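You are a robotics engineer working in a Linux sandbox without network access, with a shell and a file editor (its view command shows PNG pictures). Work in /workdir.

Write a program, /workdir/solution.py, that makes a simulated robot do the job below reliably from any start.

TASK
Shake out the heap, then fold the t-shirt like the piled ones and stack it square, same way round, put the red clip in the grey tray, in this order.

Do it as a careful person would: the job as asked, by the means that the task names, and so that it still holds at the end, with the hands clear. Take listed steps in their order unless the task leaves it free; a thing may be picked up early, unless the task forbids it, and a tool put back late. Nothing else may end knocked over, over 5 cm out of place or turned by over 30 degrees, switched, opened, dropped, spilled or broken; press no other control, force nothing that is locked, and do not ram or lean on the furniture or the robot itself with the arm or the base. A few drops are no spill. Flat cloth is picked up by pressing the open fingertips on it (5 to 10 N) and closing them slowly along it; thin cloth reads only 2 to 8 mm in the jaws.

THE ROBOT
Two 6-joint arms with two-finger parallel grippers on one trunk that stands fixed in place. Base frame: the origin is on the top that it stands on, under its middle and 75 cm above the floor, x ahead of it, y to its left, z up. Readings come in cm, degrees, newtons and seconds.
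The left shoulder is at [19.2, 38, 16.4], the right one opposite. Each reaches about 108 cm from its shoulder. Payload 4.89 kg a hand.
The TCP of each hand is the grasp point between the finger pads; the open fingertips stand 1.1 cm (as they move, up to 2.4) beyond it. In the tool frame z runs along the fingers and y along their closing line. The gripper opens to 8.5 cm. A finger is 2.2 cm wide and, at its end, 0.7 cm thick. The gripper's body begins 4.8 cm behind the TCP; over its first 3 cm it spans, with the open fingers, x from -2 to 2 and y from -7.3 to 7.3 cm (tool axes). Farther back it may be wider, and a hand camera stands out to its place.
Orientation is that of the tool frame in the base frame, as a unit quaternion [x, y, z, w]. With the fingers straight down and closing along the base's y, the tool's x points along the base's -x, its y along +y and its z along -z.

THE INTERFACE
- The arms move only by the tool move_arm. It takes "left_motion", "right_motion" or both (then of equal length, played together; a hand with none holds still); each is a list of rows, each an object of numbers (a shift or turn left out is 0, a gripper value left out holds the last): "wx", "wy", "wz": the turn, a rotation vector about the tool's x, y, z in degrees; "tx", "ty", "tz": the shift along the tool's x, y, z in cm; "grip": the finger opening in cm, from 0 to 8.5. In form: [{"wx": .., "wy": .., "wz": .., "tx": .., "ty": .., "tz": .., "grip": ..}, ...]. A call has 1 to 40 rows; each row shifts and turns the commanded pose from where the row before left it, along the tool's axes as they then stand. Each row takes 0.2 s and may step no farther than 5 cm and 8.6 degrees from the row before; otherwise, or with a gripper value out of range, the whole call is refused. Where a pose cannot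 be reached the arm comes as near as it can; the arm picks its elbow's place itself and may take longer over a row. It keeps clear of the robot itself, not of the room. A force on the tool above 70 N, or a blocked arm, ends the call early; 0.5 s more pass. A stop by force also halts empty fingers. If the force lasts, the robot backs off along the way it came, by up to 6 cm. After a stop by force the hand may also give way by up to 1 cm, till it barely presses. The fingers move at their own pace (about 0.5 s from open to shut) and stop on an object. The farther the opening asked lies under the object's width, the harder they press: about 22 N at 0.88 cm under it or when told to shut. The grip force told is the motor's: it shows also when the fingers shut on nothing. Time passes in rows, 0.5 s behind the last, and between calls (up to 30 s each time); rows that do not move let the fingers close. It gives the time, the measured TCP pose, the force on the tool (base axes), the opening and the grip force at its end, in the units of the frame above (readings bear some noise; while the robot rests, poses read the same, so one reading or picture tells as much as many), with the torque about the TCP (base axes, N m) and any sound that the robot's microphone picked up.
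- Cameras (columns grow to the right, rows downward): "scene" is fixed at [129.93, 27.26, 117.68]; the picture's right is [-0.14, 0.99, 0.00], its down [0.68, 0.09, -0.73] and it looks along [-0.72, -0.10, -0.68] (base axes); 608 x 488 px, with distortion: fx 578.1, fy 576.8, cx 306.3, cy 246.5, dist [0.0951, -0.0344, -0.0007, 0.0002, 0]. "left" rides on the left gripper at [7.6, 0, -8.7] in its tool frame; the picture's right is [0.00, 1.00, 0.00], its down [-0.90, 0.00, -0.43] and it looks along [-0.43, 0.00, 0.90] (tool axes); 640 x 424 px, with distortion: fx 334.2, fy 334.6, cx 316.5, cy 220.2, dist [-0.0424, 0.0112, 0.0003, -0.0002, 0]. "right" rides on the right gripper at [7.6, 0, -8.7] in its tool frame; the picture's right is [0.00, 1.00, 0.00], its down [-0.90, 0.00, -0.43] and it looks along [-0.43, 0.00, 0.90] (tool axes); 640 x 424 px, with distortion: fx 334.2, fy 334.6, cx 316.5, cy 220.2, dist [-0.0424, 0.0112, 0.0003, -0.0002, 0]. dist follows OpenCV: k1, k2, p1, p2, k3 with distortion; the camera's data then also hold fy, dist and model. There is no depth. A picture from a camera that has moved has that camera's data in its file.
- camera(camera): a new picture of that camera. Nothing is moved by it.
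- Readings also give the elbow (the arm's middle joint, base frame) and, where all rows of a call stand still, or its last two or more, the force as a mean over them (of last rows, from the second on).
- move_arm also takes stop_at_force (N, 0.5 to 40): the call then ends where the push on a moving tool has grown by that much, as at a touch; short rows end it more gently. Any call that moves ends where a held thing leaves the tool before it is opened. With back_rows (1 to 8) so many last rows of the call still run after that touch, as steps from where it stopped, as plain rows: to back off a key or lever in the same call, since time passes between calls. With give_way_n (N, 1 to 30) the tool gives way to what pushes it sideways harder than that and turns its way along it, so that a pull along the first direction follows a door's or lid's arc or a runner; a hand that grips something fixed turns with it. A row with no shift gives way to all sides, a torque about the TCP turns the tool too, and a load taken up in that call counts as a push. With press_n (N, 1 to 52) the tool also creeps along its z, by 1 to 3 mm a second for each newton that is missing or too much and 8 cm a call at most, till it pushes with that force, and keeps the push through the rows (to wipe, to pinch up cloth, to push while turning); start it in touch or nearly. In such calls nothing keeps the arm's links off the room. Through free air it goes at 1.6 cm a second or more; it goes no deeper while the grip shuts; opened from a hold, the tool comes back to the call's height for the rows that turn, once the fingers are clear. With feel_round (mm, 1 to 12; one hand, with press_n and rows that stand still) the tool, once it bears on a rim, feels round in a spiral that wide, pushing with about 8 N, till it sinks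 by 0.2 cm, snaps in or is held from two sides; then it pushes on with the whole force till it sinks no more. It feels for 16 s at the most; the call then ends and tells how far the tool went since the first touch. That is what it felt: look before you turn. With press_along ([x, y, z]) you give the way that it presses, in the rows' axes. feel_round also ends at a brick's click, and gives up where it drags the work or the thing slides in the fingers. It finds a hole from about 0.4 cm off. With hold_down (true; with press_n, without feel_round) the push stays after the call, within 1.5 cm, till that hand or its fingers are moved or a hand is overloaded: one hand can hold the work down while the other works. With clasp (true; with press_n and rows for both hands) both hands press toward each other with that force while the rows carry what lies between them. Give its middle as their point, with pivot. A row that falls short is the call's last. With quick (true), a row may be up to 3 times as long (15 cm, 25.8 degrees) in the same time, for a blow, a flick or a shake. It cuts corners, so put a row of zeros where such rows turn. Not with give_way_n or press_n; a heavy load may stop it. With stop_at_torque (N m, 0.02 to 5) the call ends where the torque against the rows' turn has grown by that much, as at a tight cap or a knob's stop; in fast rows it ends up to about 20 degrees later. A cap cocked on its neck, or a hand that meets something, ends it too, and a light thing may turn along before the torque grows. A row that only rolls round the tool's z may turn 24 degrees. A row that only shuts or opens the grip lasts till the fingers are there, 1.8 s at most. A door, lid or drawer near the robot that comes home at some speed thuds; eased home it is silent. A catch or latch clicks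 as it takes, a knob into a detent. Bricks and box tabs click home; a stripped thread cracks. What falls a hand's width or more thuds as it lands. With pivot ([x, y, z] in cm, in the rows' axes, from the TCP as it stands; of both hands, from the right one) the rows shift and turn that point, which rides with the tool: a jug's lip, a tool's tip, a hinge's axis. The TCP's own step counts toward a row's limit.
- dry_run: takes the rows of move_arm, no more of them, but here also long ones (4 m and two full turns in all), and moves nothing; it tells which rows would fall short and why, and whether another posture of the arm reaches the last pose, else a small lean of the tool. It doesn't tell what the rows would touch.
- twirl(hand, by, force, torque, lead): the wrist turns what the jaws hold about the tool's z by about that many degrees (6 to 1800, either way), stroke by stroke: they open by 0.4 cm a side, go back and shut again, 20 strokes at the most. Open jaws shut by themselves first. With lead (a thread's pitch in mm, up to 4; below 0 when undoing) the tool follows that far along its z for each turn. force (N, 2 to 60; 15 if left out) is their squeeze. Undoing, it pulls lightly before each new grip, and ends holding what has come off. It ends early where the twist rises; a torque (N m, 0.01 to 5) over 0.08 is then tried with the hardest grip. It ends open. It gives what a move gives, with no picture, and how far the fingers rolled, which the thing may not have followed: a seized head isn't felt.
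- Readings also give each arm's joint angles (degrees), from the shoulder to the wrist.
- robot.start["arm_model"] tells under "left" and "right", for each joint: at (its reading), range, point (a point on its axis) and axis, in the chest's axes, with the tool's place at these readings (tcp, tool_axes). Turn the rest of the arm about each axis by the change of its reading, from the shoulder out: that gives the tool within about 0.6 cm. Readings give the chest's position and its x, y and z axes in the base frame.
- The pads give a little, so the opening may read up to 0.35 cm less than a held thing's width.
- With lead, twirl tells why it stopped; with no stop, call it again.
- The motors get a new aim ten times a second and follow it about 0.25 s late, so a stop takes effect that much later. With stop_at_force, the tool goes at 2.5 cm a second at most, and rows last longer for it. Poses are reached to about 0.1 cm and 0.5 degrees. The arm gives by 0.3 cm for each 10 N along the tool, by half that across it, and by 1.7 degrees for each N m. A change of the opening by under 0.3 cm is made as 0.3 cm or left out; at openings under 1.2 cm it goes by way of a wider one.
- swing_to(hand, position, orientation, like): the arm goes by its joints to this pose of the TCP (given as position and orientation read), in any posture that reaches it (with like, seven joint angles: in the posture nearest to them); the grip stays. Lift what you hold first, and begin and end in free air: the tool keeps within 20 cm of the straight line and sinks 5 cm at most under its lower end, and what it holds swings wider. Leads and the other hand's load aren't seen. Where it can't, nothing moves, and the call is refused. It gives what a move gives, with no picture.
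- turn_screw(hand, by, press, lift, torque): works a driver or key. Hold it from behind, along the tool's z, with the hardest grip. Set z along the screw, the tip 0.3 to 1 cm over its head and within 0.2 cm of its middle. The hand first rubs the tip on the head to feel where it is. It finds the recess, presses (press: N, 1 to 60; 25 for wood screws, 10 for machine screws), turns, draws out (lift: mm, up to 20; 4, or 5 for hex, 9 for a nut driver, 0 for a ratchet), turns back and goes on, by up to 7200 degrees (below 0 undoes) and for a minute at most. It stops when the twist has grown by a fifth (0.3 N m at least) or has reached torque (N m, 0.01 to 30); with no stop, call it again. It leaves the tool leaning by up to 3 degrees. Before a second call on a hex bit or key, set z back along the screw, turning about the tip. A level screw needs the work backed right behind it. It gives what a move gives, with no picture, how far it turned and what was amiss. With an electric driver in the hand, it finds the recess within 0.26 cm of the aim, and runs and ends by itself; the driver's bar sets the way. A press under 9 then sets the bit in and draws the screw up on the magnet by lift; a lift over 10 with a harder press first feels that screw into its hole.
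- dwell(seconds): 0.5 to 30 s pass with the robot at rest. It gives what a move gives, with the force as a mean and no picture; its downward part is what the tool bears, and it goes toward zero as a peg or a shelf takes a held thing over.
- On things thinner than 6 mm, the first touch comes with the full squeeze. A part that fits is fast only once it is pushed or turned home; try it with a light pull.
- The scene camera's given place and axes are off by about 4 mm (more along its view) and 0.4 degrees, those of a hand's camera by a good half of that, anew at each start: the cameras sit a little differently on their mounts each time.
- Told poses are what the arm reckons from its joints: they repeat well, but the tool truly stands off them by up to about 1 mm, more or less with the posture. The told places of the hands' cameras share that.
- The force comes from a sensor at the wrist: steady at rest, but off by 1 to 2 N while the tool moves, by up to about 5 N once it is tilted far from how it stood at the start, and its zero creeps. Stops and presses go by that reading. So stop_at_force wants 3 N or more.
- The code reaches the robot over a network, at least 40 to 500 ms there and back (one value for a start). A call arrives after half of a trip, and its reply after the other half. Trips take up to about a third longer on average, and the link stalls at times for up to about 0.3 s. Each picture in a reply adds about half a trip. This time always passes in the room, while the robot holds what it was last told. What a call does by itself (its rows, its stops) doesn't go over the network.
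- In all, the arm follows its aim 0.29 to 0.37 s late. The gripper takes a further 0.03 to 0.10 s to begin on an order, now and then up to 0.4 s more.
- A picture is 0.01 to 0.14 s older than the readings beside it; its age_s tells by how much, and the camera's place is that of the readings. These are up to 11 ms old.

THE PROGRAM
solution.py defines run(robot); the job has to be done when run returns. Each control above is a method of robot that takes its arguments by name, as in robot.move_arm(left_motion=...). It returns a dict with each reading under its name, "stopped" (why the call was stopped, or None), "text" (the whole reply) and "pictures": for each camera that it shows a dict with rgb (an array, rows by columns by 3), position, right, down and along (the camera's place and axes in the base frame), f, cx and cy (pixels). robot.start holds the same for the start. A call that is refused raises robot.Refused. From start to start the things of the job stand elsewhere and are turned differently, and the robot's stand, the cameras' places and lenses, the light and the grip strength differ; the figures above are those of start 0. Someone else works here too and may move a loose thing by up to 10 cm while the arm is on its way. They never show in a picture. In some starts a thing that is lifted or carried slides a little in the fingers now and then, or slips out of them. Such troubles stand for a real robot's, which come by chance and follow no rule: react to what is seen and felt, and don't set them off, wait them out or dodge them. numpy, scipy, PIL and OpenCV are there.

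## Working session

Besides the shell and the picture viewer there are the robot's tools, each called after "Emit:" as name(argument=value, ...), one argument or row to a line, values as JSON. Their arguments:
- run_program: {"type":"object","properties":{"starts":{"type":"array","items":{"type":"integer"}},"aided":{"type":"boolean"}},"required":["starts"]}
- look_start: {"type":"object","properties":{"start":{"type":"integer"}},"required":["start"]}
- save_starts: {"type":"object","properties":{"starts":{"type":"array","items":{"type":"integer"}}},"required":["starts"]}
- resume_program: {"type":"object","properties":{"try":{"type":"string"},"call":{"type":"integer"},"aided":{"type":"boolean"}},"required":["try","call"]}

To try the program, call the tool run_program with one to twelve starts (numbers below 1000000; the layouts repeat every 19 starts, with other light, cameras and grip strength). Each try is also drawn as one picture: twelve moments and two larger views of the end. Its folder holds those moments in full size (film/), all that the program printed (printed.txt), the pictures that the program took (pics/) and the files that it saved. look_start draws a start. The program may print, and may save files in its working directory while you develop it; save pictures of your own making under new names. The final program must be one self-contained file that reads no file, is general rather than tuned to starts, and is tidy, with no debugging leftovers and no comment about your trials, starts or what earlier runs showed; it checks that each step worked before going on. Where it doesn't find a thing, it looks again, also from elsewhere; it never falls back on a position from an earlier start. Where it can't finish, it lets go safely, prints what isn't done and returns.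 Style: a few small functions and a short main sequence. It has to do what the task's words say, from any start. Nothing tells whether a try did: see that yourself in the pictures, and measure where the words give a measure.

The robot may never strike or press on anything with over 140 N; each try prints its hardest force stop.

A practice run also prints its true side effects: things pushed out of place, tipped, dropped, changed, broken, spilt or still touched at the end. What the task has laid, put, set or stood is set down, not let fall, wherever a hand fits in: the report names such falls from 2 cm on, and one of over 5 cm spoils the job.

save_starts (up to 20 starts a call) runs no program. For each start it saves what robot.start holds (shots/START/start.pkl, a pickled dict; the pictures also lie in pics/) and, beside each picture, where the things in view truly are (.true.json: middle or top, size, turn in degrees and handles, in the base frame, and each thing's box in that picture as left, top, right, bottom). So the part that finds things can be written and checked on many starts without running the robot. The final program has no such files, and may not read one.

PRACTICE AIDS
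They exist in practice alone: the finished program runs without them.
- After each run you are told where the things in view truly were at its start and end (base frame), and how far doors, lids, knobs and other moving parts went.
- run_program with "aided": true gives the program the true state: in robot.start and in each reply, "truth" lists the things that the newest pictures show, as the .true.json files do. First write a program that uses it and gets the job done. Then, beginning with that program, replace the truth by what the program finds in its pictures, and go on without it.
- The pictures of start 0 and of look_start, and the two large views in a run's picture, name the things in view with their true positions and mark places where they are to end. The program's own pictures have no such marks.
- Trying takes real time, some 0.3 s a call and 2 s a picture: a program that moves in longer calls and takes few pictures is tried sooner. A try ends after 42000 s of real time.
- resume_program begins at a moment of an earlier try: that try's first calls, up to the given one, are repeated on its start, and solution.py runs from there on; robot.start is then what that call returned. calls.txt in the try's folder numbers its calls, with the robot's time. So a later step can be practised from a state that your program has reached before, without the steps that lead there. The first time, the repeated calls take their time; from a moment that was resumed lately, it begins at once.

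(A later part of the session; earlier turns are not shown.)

View /workdir/view/a.png

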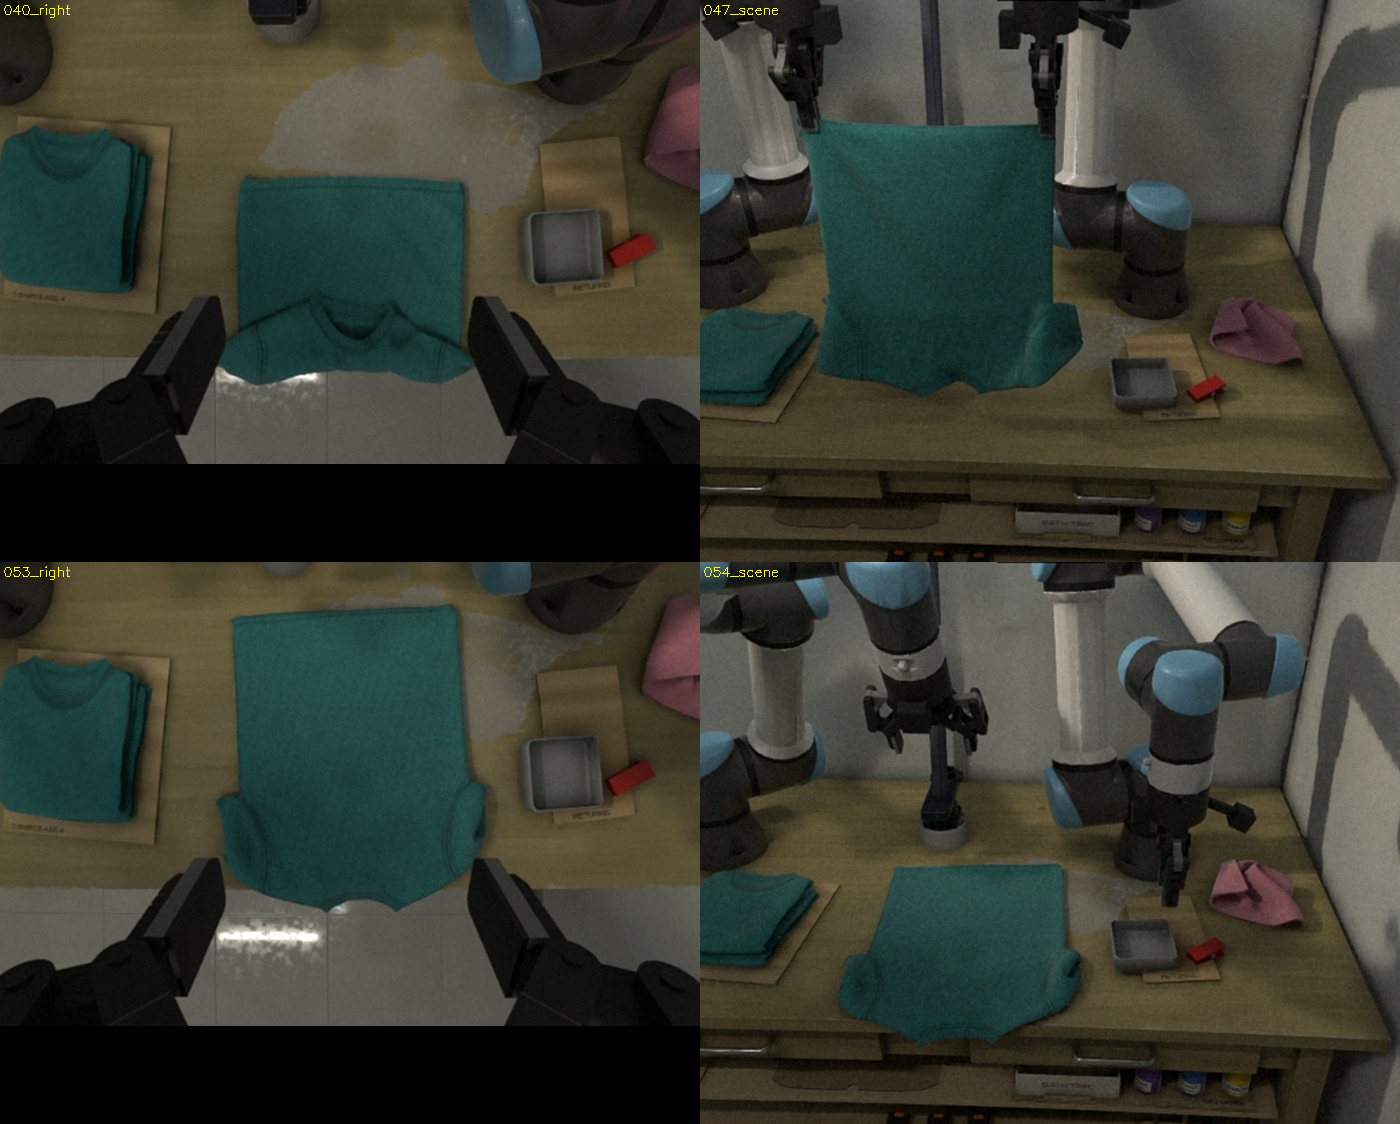

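```bash
cd /workdir && ls && cat dev/lib.py && cat dev/mk.sh
```

```text
dev
pics
runs
shots
solution.py
start0
view
import time, pickle
import numpy as np, cv2
from scipy.spatial.transform import Rotation as Rot, Slerp

DOWN = Rot.from_quat([0, 1, 0, 0])
HANDS = ('left', 'right')

def say(*a):
    with open('log.txt', 'a') as f: print(*a, file=f)

def tip(w): return float(np.interp(w, [0, 2, 3, 4, 5, 7, 8.5], [2.47, 2.48, 2.42, 2.3, 2.14, 1.68, 1.13]))

def lean(R, toward, deg):
    """lean the tool so that the fingers point toward the horizontal direction"""
    d = np.array([toward[0], toward[1], 0.0]); d /= np.linalg.norm(d)
    return Rot.from_rotvec(np.cross([0, 0, -1], d) * np.radians(deg)) * R

def down(yaw=0.0, pitch=0.0, roll=0.0):
    """fingers down; yaw about base z; pitch about tool y (+: fingertips toward tool +x); roll about tool x"""
    return Rot.from_euler('z', yaw, degrees=True) * DOWN * Rot.from_euler('y', pitch, degrees=True) * Rot.from_euler('x', roll, degrees=True)

def elbow_room(hand, p, R):
    """How far (cm) the elbow stays from the wall behind, or the wrist from the shoulder, whichever is less."""
    flip = np.array([1, -1 if hand == 'left' else 1, 1])
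    z = R.apply([0, 0, 1]) * flip
    d = p * flip - 24.2 * z - (6, -42, 16.4)
    r = np.hypot(d[0], d[1])
    if r < 14: return r - 30
    q = np.arctan2(d[1], d[0]) - np.arcsin(13.3 / r)
    u = np.array([np.cos(q), np.sin(q), 0]); n = np.array([-u[1], u[0], 0])
    a = np.cross(z, n); w = d - 10 * a / np.linalg.norm(a)
    f, h = w @ u, w[2]; D = np.hypot(f, h)
    if D < 12: return D - 17
    rise = np.arctan2(h, f) + np.arccos(min(1, (42.5**2 + D * D - 39.2**2) / (85 * D)))
    back = 6 + 42.5 * np.cos(rise) * u[0] + min(-4 * n[0], 18 * n[0]) - 6.2 * abs(u[0])
    return min(back + 21.5, D - 17)

def back_lean(R, deg): return Rot.from_euler('y', deg, degrees=True) * R

def keep_clear(hand, path):
    need = []; lam = 0
    for p, R, _ in path:
        lam = max(0, lam - 6)
        while lam < 60 and elbow_room(hand, p, back_lean(R, lam)) < 0: lam += 2
        need.append(lam)
    i = np.arange(len(path))
    need = (np.array(need)[None] - 4 * abs(i[:, None] - i[None])).max(1)
    return [(p, back_lean(R, l), g) for (p, R, g), l in zip(path, need)]

def subdivide(start, paths, step=4.9, turn=8.4):
    out = {h: [] for h in paths}; cur = dict(start)
    for k in range(len(next(iter(paths.values())))):
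        w = {h: (cur[h][1].inv() * paths[h][k][1]).as_rotvec() for h in paths}
        n = int(np.ceil(max(1e-6, *(max(np.linalg.norm(paths[h][k][0] - cur[h][0]) / step, np.degrees(np.linalg.norm(w[h])) / turn) for h in paths))))
        for h in paths:
            p, R, g = paths[h][k]
            out[h] += [(cur[h][0] + (p - cur[h][0]) * i / n, cur[h][1] * Rot.from_rotvec(w[h] * i / n), g) for i in range(1, n + 1)]
            cur[h] = (p, R)
    return out

class Cam:
    def __init__(s, p):
        s.rgb = p.get('rgb'); s.pos = np.array(p['position'], float)
        s.R = np.array([p['right'], p['down'], p['along']], float)
        s.K = np.array([[p['f'], 0, p['cx']], [0, p.get('fy', p['f']), p['cy']], [0, 0, 1]])
        s.dist = np.array(p.get('dist', np.zeros(5)), float)
    def project(s, P):
        c = (np.asarray(P, float) - s.pos) @ s.R.T
        z = np.maximum(c[..., 2], 1e-3)
        x, y = c[..., 0] / z, c[..., 1] / z
        r2 = np.minimum(x * x + y * y, 2.0)
        k1, k2, p1, p2, k3 = s.dist
        g = 1 + r2 * (k1 + r2 * (k2 + r2 * k3))
        u = x * g + 2 * p1 * x * y + p2 * (r2 + 2 * x * x)
        v = y * g + p1 * (r2 + 2 * y * y) + 2 * p2 * x * y
        return np.stack([s.K[0, 0] * u + s.K[0, 2], s.K[1, 1] * v + s.K[1, 2]], -1)
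    def rays(s, uv):
        uv = np.asarray(uv, float)
        n = cv2.undistortPoints(uv.reshape(-1, 1, 2), s.K, s.dist).reshape(-1, 2)
        d = np.c_[n, np.ones(len(n))] @ s.R
        return (d / np.linalg.norm(d, axis=1, keepdims=True)).reshape(uv.shape[:-1] + (3,))
    def on_plane(s, uv, z=0.0):
        d = s.rays(uv)
        return s.pos + d * ((z - s.pos[2]) / d[..., 2:3])
    def ortho(s, x0, x1, y0, y1, z=0.0, res=0.15):
        X, Y = np.meshgrid(np.arange(x0, x1, res), np.arange(y0, y1, res), indexing='ij')
        uv = s.project(np.stack([X, Y, X * 0 + z], -1)).astype(np.float32)
        return cv2.remap(s.rgb, uv[..., 0], uv[..., 1], cv2.INTER_CUBIC)

class Bot:
    def __init__(s, robot):
        s.r = robot; s.last = robot.start; s.n = 0; s.t0 = time.time()
    def pos(s, h): return np.array(s.last[h + '_position'], float)
    def rot(s, h): return Rot.from_quat(s.last[h + '_orientation'])
    def force(s, h): return np.array(s.last[h + '_wrist_force'], float)
    def width(s, h): return s.last[h + '_width']
    def rows(s, h, poses):
        p, R = s.pos(h), s.rot(h); out = []
        for q, Q, g in poses:
            t = R.inv().apply(np.array(q, float) - p); w = (R.inv() * Q).as_rotvec(degrees=True)
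            row = dict(zip(('tx', 'ty', 'tz', 'wx', 'wy', 'wz'), map(float, np.r_[t, w])))
            if g is not None: row['grip'] = float(g)
            out.append(row); p, R = np.array(q, float), Q
        return out
    def play(s, paths, **kw):
        n = max(len(v) for v in paths.values())
        paths = {h: v + [v[-1]] * (n - len(v)) for h, v in paths.items()}
        rows = {h: s.rows(h, v) for h, v in paths.items()}
        for i in range(0, n, 40):
            t = time.time()
            s.last = s.r.move_arm(**{h + '_motion': v[i:i + 40] for h, v in rows.items()}, **kw)
            s.log('move', t)
            if s.last['stopped']: break
        return s.last
    def log(s, what, t):
        s.n += 1; L = s.last
        say(f"[{s.n}] {what} t={L['time']:.1f} real={time.time()-t:.1f}", *[f"{h[0].upper()} {np.round(s.pos(h),1)} F{np.round(s.force(h),1)} w{s.width(h):.2f}" for h in HANDS], (L['stopped'] or '')[:150])
    def go(s, step=4.8, turn=8.0, opts={}, **ways):
        """ways: hand=[(pos, rot, grip), ...]; both hands reach their k-th waypoints together"""
        ways = {h: (w if isinstance(w, list) else [w]) for h, w in ways.items()}
        cur = {h: (s.pos(h), s.rot(h)) for h in ways}; paths = {h: [] for h in ways}
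        for k in range(max(len(w) for w in ways.values())):
            tg = {}
            for h, w in ways.items():
                e = tuple(w[min(k, len(w) - 1)]) + (None, None)
                tg[h] = (cur[h][0] if e[0] is None else np.array(e[0], float), cur[h][1] if e[1] is None else e[1], e[2])
            n = max(1, int(np.ceil(max(max(np.linalg.norm(tg[h][0] - cur[h][0]) / step, np.degrees((cur[h][1].inv() * tg[h][1]).magnitude()) / turn) for h in ways))))
            for h in ways:
                w = (cur[h][1].inv() * tg[h][1]).as_rotvec()
                for i in range(1, n + 1):
                    paths[h].append((cur[h][0] + (tg[h][0] - cur[h][0]) * i / n, cur[h][1] * Rot.from_rotvec(w * i / n), tg[h][2]))
                cur[h] = tg[h][:2]
        paths = subdivide({h: (s.pos(h), s.rot(h)) for h in ways}, {h: keep_clear(h, v) for h, v in paths.items()})
        s.play(paths, **opts)
        if s.last['stopped'] and not opts: raise RuntimeError(s.last['stopped'])
        for h in ways:
            if np.linalg.norm(s.pos(h) - cur[h][0]) > 1.5 and not opts: raise RuntimeError(f'short {h} {cur[h][0]} ' + s.last['text'][-400:])
    def look(s, c):
        t = time.time(); r = s.r.camera(camera=c)
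        if 'left_position' in r: s.last = r
        s.log('cam ' + c, t)
        if 'truth' in r:
            for th in r['truth'] if isinstance(r['truth'], list) else r['truth'].get('things', []):
                if th.get('name') == 'teal t-shirt': say('   ', {k: th[k] for k in ('own_corners', 'neck', 'lies_open', 'top_z', 'centre')})
        return Cam(r['pictures'][c])

CAM_T = np.array([7.6, 0, -8.7]); CAM_TILT = 25.5
def cam_pose(eye, target, up=(0, 0, 1)):
    """TCP pose that puts the hand camera at eye, looking at target; picture's up along 'up'"""
    eye = np.array(eye, float); a = np.array(target, float) - eye; a /= np.linalg.norm(a)
    r = np.cross(a, up); r /= np.linalg.norm(r); d = np.cross(a, r)
    Rc = Rot.from_matrix(np.c_[-d, r, a])
    R = Rc * Rot.from_euler('y', CAM_TILT, degrees=True)
    return eye - R.apply(CAM_T), R

def teal(rgb):
    f = cv2.GaussianBlur(rgb.astype(np.float32), (0, 0), 0.8); r, g, b = f[..., 0], f[..., 1], f[..., 2]
    return ((g - r) > 0.2 * (g + r) + 2) & (b < 1.22 * g + 2) & (b > 0.6 * g)

RES = 0.2; X0, X1, Y0, Y1 = -10, 60, -55, 85
def top_mask(cam, z=0.3):
    return teal(cam.ortho(X0, X1, Y0, Y1, z, RES))
def cells(mask):
    return np.argwhere(mask) * RES + (X0, Y0)
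def blob_near(mask, p):
    n, lab, st, _ = cv2.connectedComponentsWithStats(mask.astype(np.uint8))
    c = [(np.linalg.norm(cells(lab == i) - p[:2], axis=1).min(), i) for i in range(1, n) if st[i, 4] * RES**2 > 20]
    return lab == min(c)[1]
def above(x, y, z, yaw=0):
    R = down(yaw, CAM_TILT); return np.array([x, y, z]) - R.apply(CAM_T), R
def truth(r, name='teal t-shirt'):
    return [t for t in r['truth'] if t['name'] == name and 'centre' in t]

def pinch(b, w=4.0, dz=0.05, n=5, **at):
    """at: hand=((x, y), R)"""
    b.go(**{h: [((*p, 8), R, w), ((*p, 4.2), R, w), ((*p, tip(w) + dz), R, w)] for h, (p, R) in at.items()})
    ws = np.linspace(w, 0, n + 1)[1:]
    b.play({h: [((*p, tip(v) + dz + 0.02 * (i % 2)), R, v) for i, v in enumerate(ws)] for h, (p, R) in at.items()})

SIDE = {'left': 1, 'right': -1}; OTHER = {'left': 'right', 'right': 'left'}
def inward(h, deg, swing=0):
    """tool leaning so that the fingers point to the middle; closing along x, camera outside/below"""
    a = -SIDE[h] * (90 + swing); r = np.radians(a)
    return lean(down(a), (np.cos(r), np.sin(r)), deg)

def hanging_pixels(cam, top):
    """rays of the cloth that hangs under the point top"""
    m = teal(cam.rgb); m = cv2.morphologyEx(m.astype(np.uint8), cv2.MORPH_OPEN, np.ones((3, 3)))
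    n, lab, st, _ = cv2.connectedComponentsWithStats(m)
    best = None
    for i in range(1, n):
        if st[i, 4] < 300: continue
        c = max(cv2.findContours((lab == i).astype(np.uint8), cv2.RETR_EXTERNAL, cv2.CHAIN_APPROX_NONE)[0], key=len)[:, 0]
        d = cam.rays(c)
        if best is None or d[:, 2].max() > best[:, 2].max(): best = d
    return best

def meet(p, d, q, e):
    t = np.linalg.lstsq(np.c_[d, -e], q - p, rcond=None)[0]
    a, b = p + t[0] * d, q + t[1] * e
    return (a + b) / 2, np.linalg.norm(a - b)

def lowest(cams, top):
    ax = cams[1].pos - cams[0].pos; ax /= np.linalg.norm(ax)
    fw = np.cross(ax, [0, 0, 1]); fw /= np.linalg.norm(fw); fw *= np.sign(fw @ (top - cams[0].pos))
    up = np.cross(ax, fw); up *= np.sign(up[2])
    out = []
    for c in cams:
        d = hanging_pixels(c, top); el = np.degrees(np.arctan2(d @ up, d @ fw))
        k = el.argmin(); near = (el < el[k] + 0.5) & (d @ d[k] > np.cos(np.radians(4)))
        out.append(d[near].mean(0))
    return meet(cams[0].pos, out[0], cams[1].pos, out[1])

def spy(h, axis, z, swing, dist=20):
    R = inward(h, 64.5, swing); f = R.apply([0, 0, 1]); f[2] = 0; f /= np.linalg.norm(f)
    return np.array([axis[0], axis[1], z + 3]) - dist * f, R

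def take_lowest(b, h):
    top = b.pos(OTHER[h]); z = b.pos(h)[2] - 3
    c1 = b.look(h)
    b.go(**{h: (*spy(h, top, z, 0), 6.5)})
    c2 = b.look(h)
    t, gap = lowest([c1, c2], top); say('lowest', t.round(1), 'gap', round(gap, 2), 'L', np.linalg.norm(top - t).round(1))
    R = inward(h, 64.5); g = t + (0, 0, 1.3)
    b.go(**{h: [(g + (0, SIDE[h] * 7, 0), R), (g, R)]})
    b.look(h)
    b.go(**{h: (g + (0, 0, 0.05), R, 0)}); b.go(**{h: (g, R, 0)})
    return np.linalg.norm(top - g)
#!/bin/bash
# usage: dev/mk.sh < body  -> solution.py = lib + body
cat /workdir/dev/lib.py - > /workdir/solution.py
```

```bash
cd /workdir && ls runs && cat runs/009_start5/calls.txt | cut -c1-200 && diff <(cat dev/lib.py) runs/009_start5/solution.py | grep '^>' | cut -c3- ; echo ------; diff <(cat dev/lib.py) runs/007_start0/solution.py | grep '^>' | cut -c3-; cat dev/mont.py; cat dev/kin.py
```

```text
002_start0
003_start0
004_start0
005_start0
006_start0
006_start1
006_start4
007_start0
007_start1
007_start12
007_start4
007_start5
007_start7
008_start5
009_start5
1 5.0 s move_arm
2 6.7 s move_arm
3 11.0 s move_arm
4 12.0 s move_arm
5 12.1 s camera
6 13.8 s move_arm
7 13.9 s camera
8 15.8 s move_arm
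9 15.9 s camera
10 17.7 s move_arm
11 18.7 s move_arm
12 21.7 s move_arm
13 23.1 s move_arm
14 25.9 s move_arm
15 26.9 s move_arm
16 27.0 s camera
17 27.2 s camera
18 28.9 s move_arm
19 29.0 s camera
20 31.1 s move_arm
21 31.2 s camera
22 32.9 s move_arm
23 34.0 s move_arm
24 36.8 s move_arm
25 36.9 s camera
26 37.0 s camera
27 37.2 s camera
28 41.9 s move_arm
29 43.1 s move_arm
30 46.9 s move_arm
31 47.0 s camera
32 50.3 s move_arm
33 52.1 s move_arm
34 59.5 s move_arm
35 62.7 s move_arm
36 62.8 s camera
37 68.1 s move_arm
38 69.8 s move_arm
39 74.6 s move_arm
40 74.8 s camera
41 75.0 s camera
def run(robot):
    b = Bot(robot)
    s = (b.pos('left')[1] - b.pos('right')[1]) / 2 + 0.5; yc = 9
    def pair(x, z, s, R): return {h: ((x, yc + SIDE[h] * s, z), R(h)) for h in HANDS}
    def seq(*ps): return {h: [p[h] for p in ps] for h in HANDS}
    R = lambda h: inward(h, 15)
    b.go(**seq(pair(25, 36, s, R), pair(25, 31, s, R), pair(51, 4, s, R)), step=3.5)
    b.go(**{h: (b.pos(h) + (0, 0, 0.05), None, 4) for h in HANDS})
    b.go(left=[(b.pos('left') + (0, 3, 8),), ((45, 40, 25), down(-90))], right=[(b.pos('right') + (0, -3, 8),), (*above(33, 9, 52, 0), 8.5)])
    c = b.look('right'); T = truth(b.last)[0]
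    H = sorted([np.array(p[:2]) for p in T['own_corners'][:2]], key=lambda p: -p[1])
    Rl = lean(down(-90), (0, 1), 10)
    b.go(right=((30, -8, 20), down(90)), left=((35, 25, 18), Rl))
    pinch(b, w=3.5, dz=0.15, left=(H[0] + (1.2, -1.5), Rl), right=(H[1] + (1.2, 1.5), down(90)))
    s = (b.pos('left')[1] - b.pos('right')[1]) / 2 + 0.3
    V = lambda h: down(-SIDE[h] * 90)
    b.go(**seq(pair(36, 25, s, V), pair(40, 50, s, V)))
    b.look('scene')
    b.go(**seq(pair(54, 46, s, V), pair(13, 4, s, V)), step=3.5)
    b.go(**{h: (b.pos(h) + (0, 0, 0.05), None, 4) for h in HANDS})
    b.go(left=[(b.pos('left') + (2, 0, 6),), ((40, 28, 15), down(-90)), ((48, 40, 25), down(-90))], right=[(b.pos('right') + (2, 0, 6),), ((35, -8, 20), down(90)), (*above(38, 9, 52, 0), 8.5)])
    b.look('right'); b.look('scene')
------
    def go(s, step=4.5, turn=8.0, opts={}, **ways):
        return s.play(paths, **opts)
def run(robot):
    b = Bot(robot)
    c = truth(robot.start)[0]['centre']; yh = 8; xh = 42 if c[1] < 40 else 37
    b.go(left=[((44, b.pos('left')[1] - 5, 31), down(-20)), ((c[0] + 5, c[1], 22), down(-70), 4), ((c[0], c[1], 15), down(-90)), ((c[0], c[1], 8), down(-90))], right=((44, -30, 35), down(45)))
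    b.go(left=((c[0], c[1], 7.9), down(-90), 0))
    top = np.array([xh, yh, 64])
    b.go(left=[((c[0] + 2, c[1], 30), down(-90)), ((xh + 4, (c[1] + yh) / 2, 50), down(-90)), (top, inward('left', 35))], right=[((44, -30, 35), down(90)), ((50, -25, 38), inward('right', 45)), spy('right', top, 35, 30)])
    b.go(right=spy('right', top, 35, 30))
    L = take_lowest(b, 'right')
    g = b.pos('right'); top = np.array([xh, yh, 72]); W = {'left': [], 'right': []}
    for f, a in ((0.25, 45), (0.6, 90), (1, 125)):
        p = g + (top - g) * f; a = np.radians(a)
        W['right'].append((p, inward('right', 64.5 - 14.5 * f))); W['left'].append((p + 0.8 * L * np.array([0, np.sin(a), np.cos(a)]), inward('left', 35)))
    b.go(**W)
    b.go(left=(b.pos('left') + (0, 0, 0.05), None, 7))
    b.go(left=[(b.pos('left') + (4, 8, 0),), spy('left', top, 25, 30)])
    b.go(left=spy('left', top, 25, 30))
    b.look('scene')
    L = take_lowest(b, 'left')
    g = b.pos('left'); mid0 = (g + top) / 2; mid1 = np.array([xh - 4, 6, 52]); W = {'left': [], 'right': []}
    for f, k in ((0.33, 0.85), (0.66, 0.85), (1, 0.9), (1, 1.0)):
        m = mid0 + (mid1 - mid0) * f; v = k * L / 2 * np.array([0, np.sin(f * np.pi / 2), -np.cos(f * np.pi / 2)])
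        W['left'].append((m + v, inward('left', 64.5 - 30 * f))); W['right'].append((m - v, inward('right', 50 - 15.5 * f)))
    b.go(**W)
    b.look('scene'); b.look('left'); b.look('right')
import sys, glob, cv2, numpy as np, os
# usage: mont.py out cols width files...
out, cols, w = sys.argv[1], int(sys.argv[2]), int(sys.argv[3])
ims = []
for f in sys.argv[4:]:
    im = cv2.imread(f); s = w / im.shape[1]
    im = cv2.resize(im, None, fx=s, fy=s, interpolation=cv2.INTER_AREA if s < 1 else cv2.INTER_CUBIC)[:, :w]
    g = float(os.environ.get('GAIN', 1)); im = np.clip(im * g, 0, 255).astype(np.uint8)
    lab = os.path.basename(f)[:-4]
    if os.environ.get('DIRS'): lab = f.split('/')[1].split('_', 1)[-1] + ' ' + lab
    cv2.putText(im, lab, (3, 14), 0, 0.45, (0, 255, 255), 1); ims.append(im)
h = max(i.shape[0] for i in ims)
ims = [cv2.copyMakeBorder(i, 0, h - i.shape[0], 0, w - i.shape[1], 0) for i in ims]
while len(ims) % cols: ims.append(ims[0] * 0)
cv2.imwrite('/workdir/view/' + out + '.png', np.vstack([np.hstack(ims[i:i + cols]) for i in range(0, len(ims), cols)]))
import numpy as np
from scipy.spatial.transform import Rotation as Rot
M = np.diag([1., -1, 1])
def ik(hand, p, R):
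    """returns joints (q1,q2,q3,q4,q5,q6 as read) and landmark points, for the posture family of the start"""
    p = np.array(p, float); A = R.as_matrix()
    if hand == 'left': p = M @ p; A = M @ A @ M
    z = A[:, 2]; w2 = p - 24.2 * z; base = np.array([6, -42, 16.4])
    d = w2 - base; r = np.hypot(*d[:2])
    if r < 13.3: return None
    q1 = np.arctan2(d[1], d[0]) - np.arcsin(13.3 / r)
    u = np.array([np.cos(q1), np.sin(q1), 0]); n = np.array([-u[1], u[0], 0]); up = np.array([0, 0, 1.])
    q5 = np.arccos(np.clip(z @ n, -1, 1))
    a5 = np.cross(z, n); a5 /= np.linalg.norm(a5)   # from wrist 1 toward wrist 2
    w1 = w2 - 10 * a5 - 13.3 * n
    f, h = (w1 - base) @ u, (w1 - base)[2]; D = np.hypot(f, h)
    if D > 81.6 or D < 11.8: return None
    el = np.arctan2(h, f) + np.arccos((42.5**2 + D * D - 39.2**2) / (85 * D))
    q2 = np.pi / 2 - el; q3 = np.pi - np.arccos((42.5**2 + 39.2**2 - D * D) / (2 * 42.5 * 39.2))
    e = base + 42.5 * (np.cos(el) * u + np.sin(el) * up)
    pitch5 = np.arctan2(-a5[2], a5 @ u)
    q4 = q2 + q3 - pitch5
    x0 = -a5; q6 = np.arctan2(np.cross(x0, A[:, 0]) @ z, x0 @ A[:, 0])
    back = min((e + s * n)[0] for s in (-4, 18)) - 6.2 * abs(u[0])
    pts = dict(elbow=e, w1=w1, w2=w2)
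    if hand == 'left': pts = {k: M @ v for k, v in pts.items()}
    return np.degrees([q1, q2, q3, q4, q5, q6]).round(0), round(back, 1), {k: v.round(0) for k, v in pts.items()}
```

```bash
cd /workdir && ls runs/009_start5/pics runs/009_start5/film && python3 dev/mont.py a 2 640 $(ls runs/009_start5/pics/*.png | tail -4) && cat shots/0/pics/*scene.true.json | head -c 4000
```

```text
runs/009_start5/film:
00_37s.png
01_43s.png
02_43s.png
03_50s.png
04_60s.png
05_63s.png
06_63s.png
07_68s.png
08_75s.png
09_75s.png
10_75s.png
11_75s.png

runs/009_start5/pics:
035_right.json
035_right.png
040_right.json
040_right.png
047_scene.json
047_scene.png
053_right.json
053_right.png
054_scene.json
054_scene.png
{"time_s": 0.0, "things": [{"name": "teal t-shirt", "centre": [26.9, 10.1, 3.7], "corners": [[19.1, 7.9, 0.8], [32.2, -0.5, 0.6], [31.4, 18.5, 0.4], [19.9, 20.5, 0.5]], "top_z": 12.4, "own_corners": [[18.9, 10.1, 0.2], [26.3, 11.3, 0.1], [31.8, 0.7, 0.1], [21.5, 18.3, 0.1]], "lies_open": 0.19, "neck": [35.2, 8.8, 0.5], "box": [252, 260, 336, 324]}, {"name": "red clip", "centre": [30.9, 50.8, 1.6], "size": [5.6, 2.6, 2.0], "yaw": 156.0, "tilt": 0, "foot_top_z": [0.6, 2.6], "box": [441, 312, 461, 335]}, {"name": "grey tray", "top": [21.2, 44.1, 1.0], "size": [9.4, 9.4], "yaw": 95.0}, {"name": "washcloth", "centre": [17.0, 59.8, 2.2], "corners": [[9.5, 55.0, 1.6], [21.6, 51.6, 1.1], [26.3, 66.8, 0.3], [15.3, 66.6, 1.6]], "top_z": 6.2, "own_corners": [[18.1, 64.6, 0.3], [10.9, 55.8, 0.3], [20.4, 57.7, 3.9], [26.3, 66.8, 0.3]], "lies_open": 0.28, "box": [451, 262, 514, 319]}, {"name": "clip tray", "centre": [21.2, 44.1, 2.0], "size": [10.0, 10.0, 2.8], "yaw": 95.0, "tilt": 0, "foot_top_z": [0.6, 3.4], "box": [403, 274, 445, 308]}, {"name": "returns board", "centre": [26.4, 44.5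, 0.3], "size": [12.0, 22.0, 0.6], "yaw": 95.0, "tilt": 0, "foot_top_z": [0.0, 0.6], "box": [399, 279, 454, 346]}, {"name": "folded teal t-shirt", "centre": [31.0, -25.0, 3.7], "size": [18.9, 22.9, 2.1], "yaw": 88.0, "tilt": 0, "foot_top_z": [2.7, 4.8], "box": [115, 259, 204, 325]}, {"name": "folded teal t-shirt", "centre": [31.2, -24.0, 1.6], "size": [18.9, 22.9, 2.1], "yaw": 86.0, "tilt": 0, "foot_top_z": [0.4, 2.8], "box": [118, 275, 207, 333]}, {"name": "stock board", "centre": [31.8, -24.6, 0.3], "size": [23.0, 27.0, 0.6], "yaw": 87.0, "tilt": 0, "foot_top_z": [0.0, 0.6], "box": [100, 259, 220, 347]}]}
```

View /workdir/view/a.png

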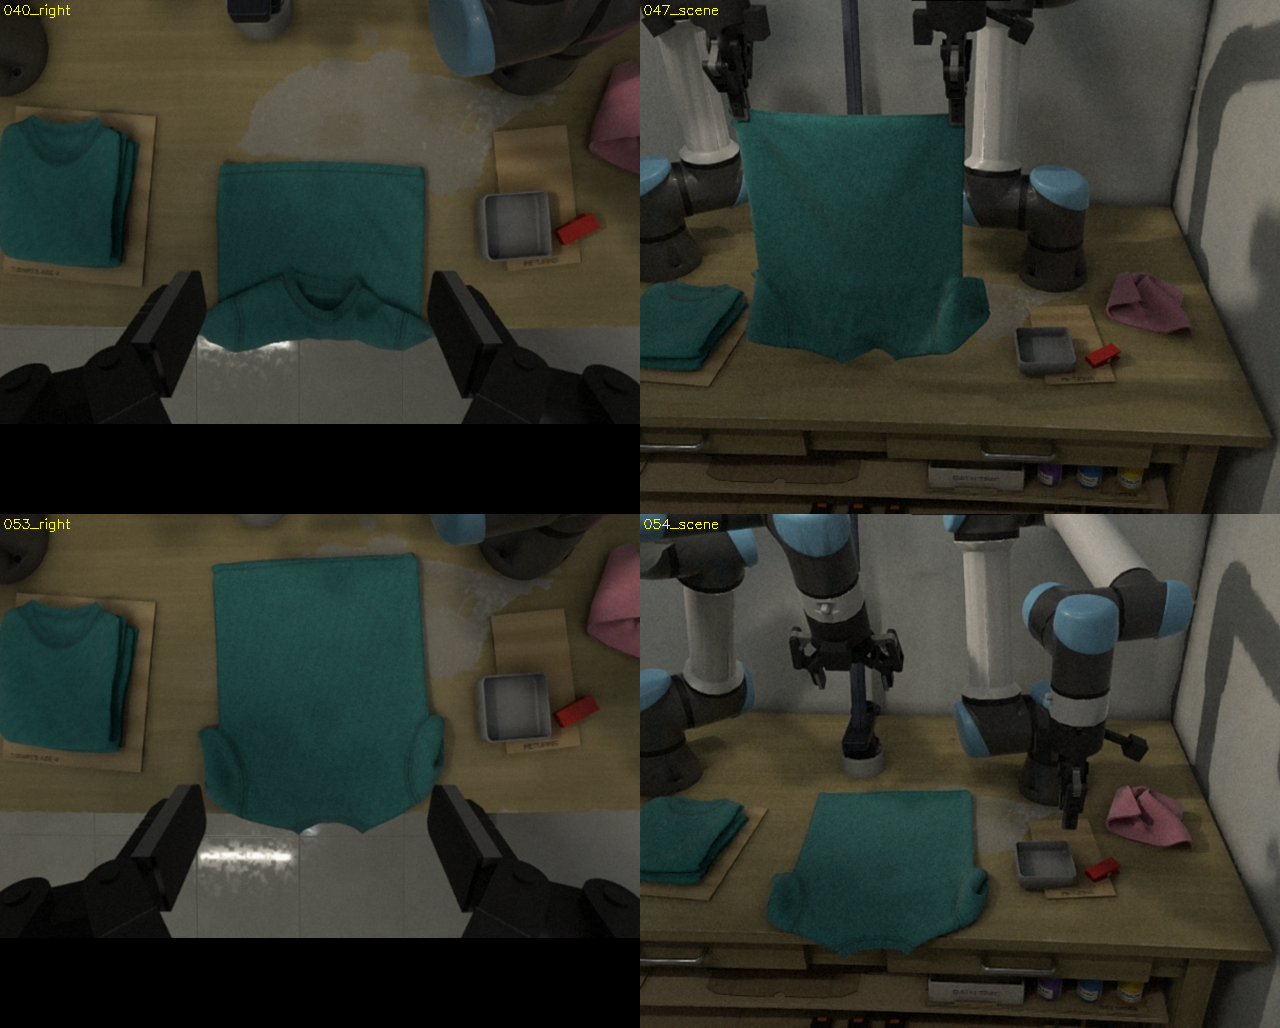

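View /workdir/start0/pics/000_scene.png

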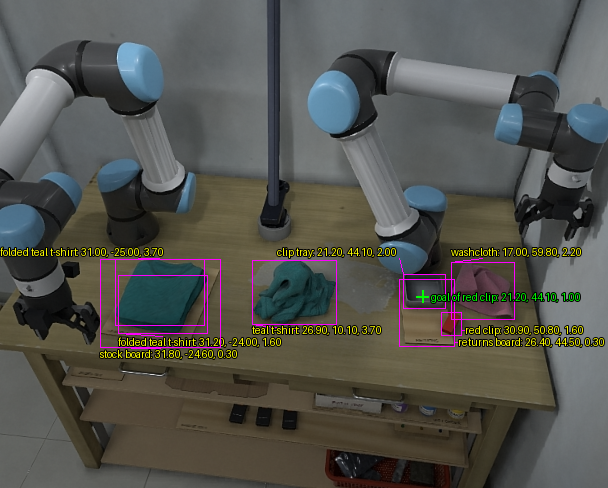

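```bash
cd /workdir && cat > dev/layouts.py <<'EOF'
import json, glob, numpy as np, cv2
S=3.0; tiles=[]
for s in range(19):
    things={}
    for f in glob.glob(f'shots/{s}/pics/*.true.json'):
        for t in json.load(open(f))['things']:
            things[(t['name'], tuple(t.get('centre', t.get('top'))))]=t
    im=np.full((int(75*S),int(140*S),3),255,np.uint8)
    P=lambda x,y:(int((y+55)*S),int((x+15)*S))
    for g in range(-50,90,10): cv2.line(im,P(-15,g),P(60,g),(230,230,230) if g else (180,180,180),1)
    for g in range(0,60,10): cv2.line(im,P(g,-55),P(g,85),(230,230,230),1)
    for c,r in (((6,42),7.5),((6,-42),7.5),((0,0),5)): cv2.circle(im,P(*c),int(r*S),(80,80,80),-1)
    out=[]
    for (n,c),t in sorted(things.items(), key=lambda e:e[0][1][2]):
        col={'red clip':(0,0,255),'folded teal t-shirt':(140,140,0),'clip tray':(100,100,100),'teal t-shirt':(0,160,0),'washcloth':(200,100,255)}.get(n,(0,140,200))
        if 'corners' in t: pts=[P(*p[:2]) for p in t['corners']]
        elif 'centre' in t:
            a=np.radians(t['yaw']); u=np.array([np.cos(a),np.sin(a)]); v=np.array([-u[1],u[0]])
            pts=[P(*(np.array(c[:2])+i*u*t['size'][0]/2+j*v*t['size'][1]/2)) for i,j in ((1,1),(1,-1),(-1,-1),(-1,1))]
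        else: continue
        cv2.polylines(im,[np.array(pts)],True,col,2)
    cv2.putText(im,str(s),(3,18),0,0.7,(0,0,0),2); cv2.rectangle(im,(0,0),(im.shape[1]-1,im.shape[0]-1),(0,0,0),1)
    tiles.append(im)
tiles.append(tiles[0]*0)
cv2.imwrite('view/a.png',np.vstack([np.hstack(tiles[i:i+4]) for i in range(0,20,4)]))
EOF
python3 dev/layouts.py
```

```text
Traceback (most recent call last):
  File "/workdir/dev/layouts.py", line 18, in <module>
    a=np.radians(t['yaw']); u=np.array([np.cos(a),np.sin(a)]); v=np.array([-u[1],u[0]])
                 ~^^^^^^^
KeyError: 'yaw'
```

View /workdir/view/a.png

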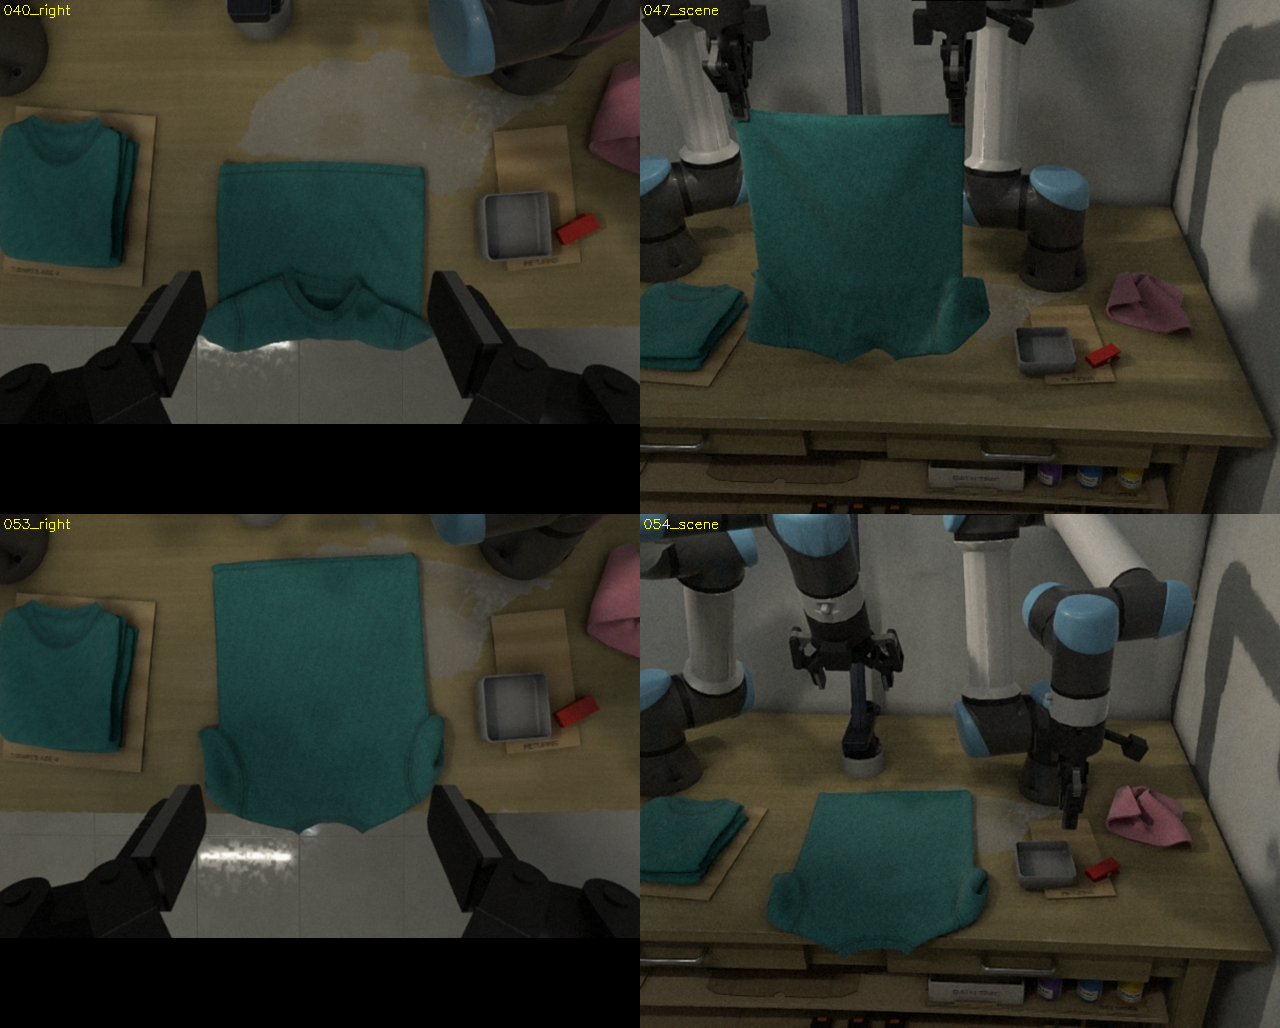

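```bash
cd /workdir && sed -i "s/a=np.radians(t\['yaw'\])/a=np.radians(t.get('yaw',0))/" dev/layouts.py && python3 dev/layouts.py && python3 - <<'EOF'
import json,glob,collections
c=collections.Counter()
for s in range(19):
    n=set()
    for f in glob.glob(f'/workdir/shots/{s}/pics/*.true.json'):
        for t in json.load(open(f))['things']:
            n.add(t['name'])
            if 'yaw' not in t and 'corners' not in t: print(s,t)
    c.update(n)
print(c)
EOF
```

```text
Traceback (most recent call last):
  File "/workdir/dev/layouts.py", line 19, in <module>
    pts=[P(*(np.array(c[:2])+i*u*t['size'][0]/2+j*v*t['size'][1]/2)) for i,j in ((1,1),(1,-1),(-1,-1),(-1,1))]
                                 ~^^^^^^^^
KeyError: 'size'
```

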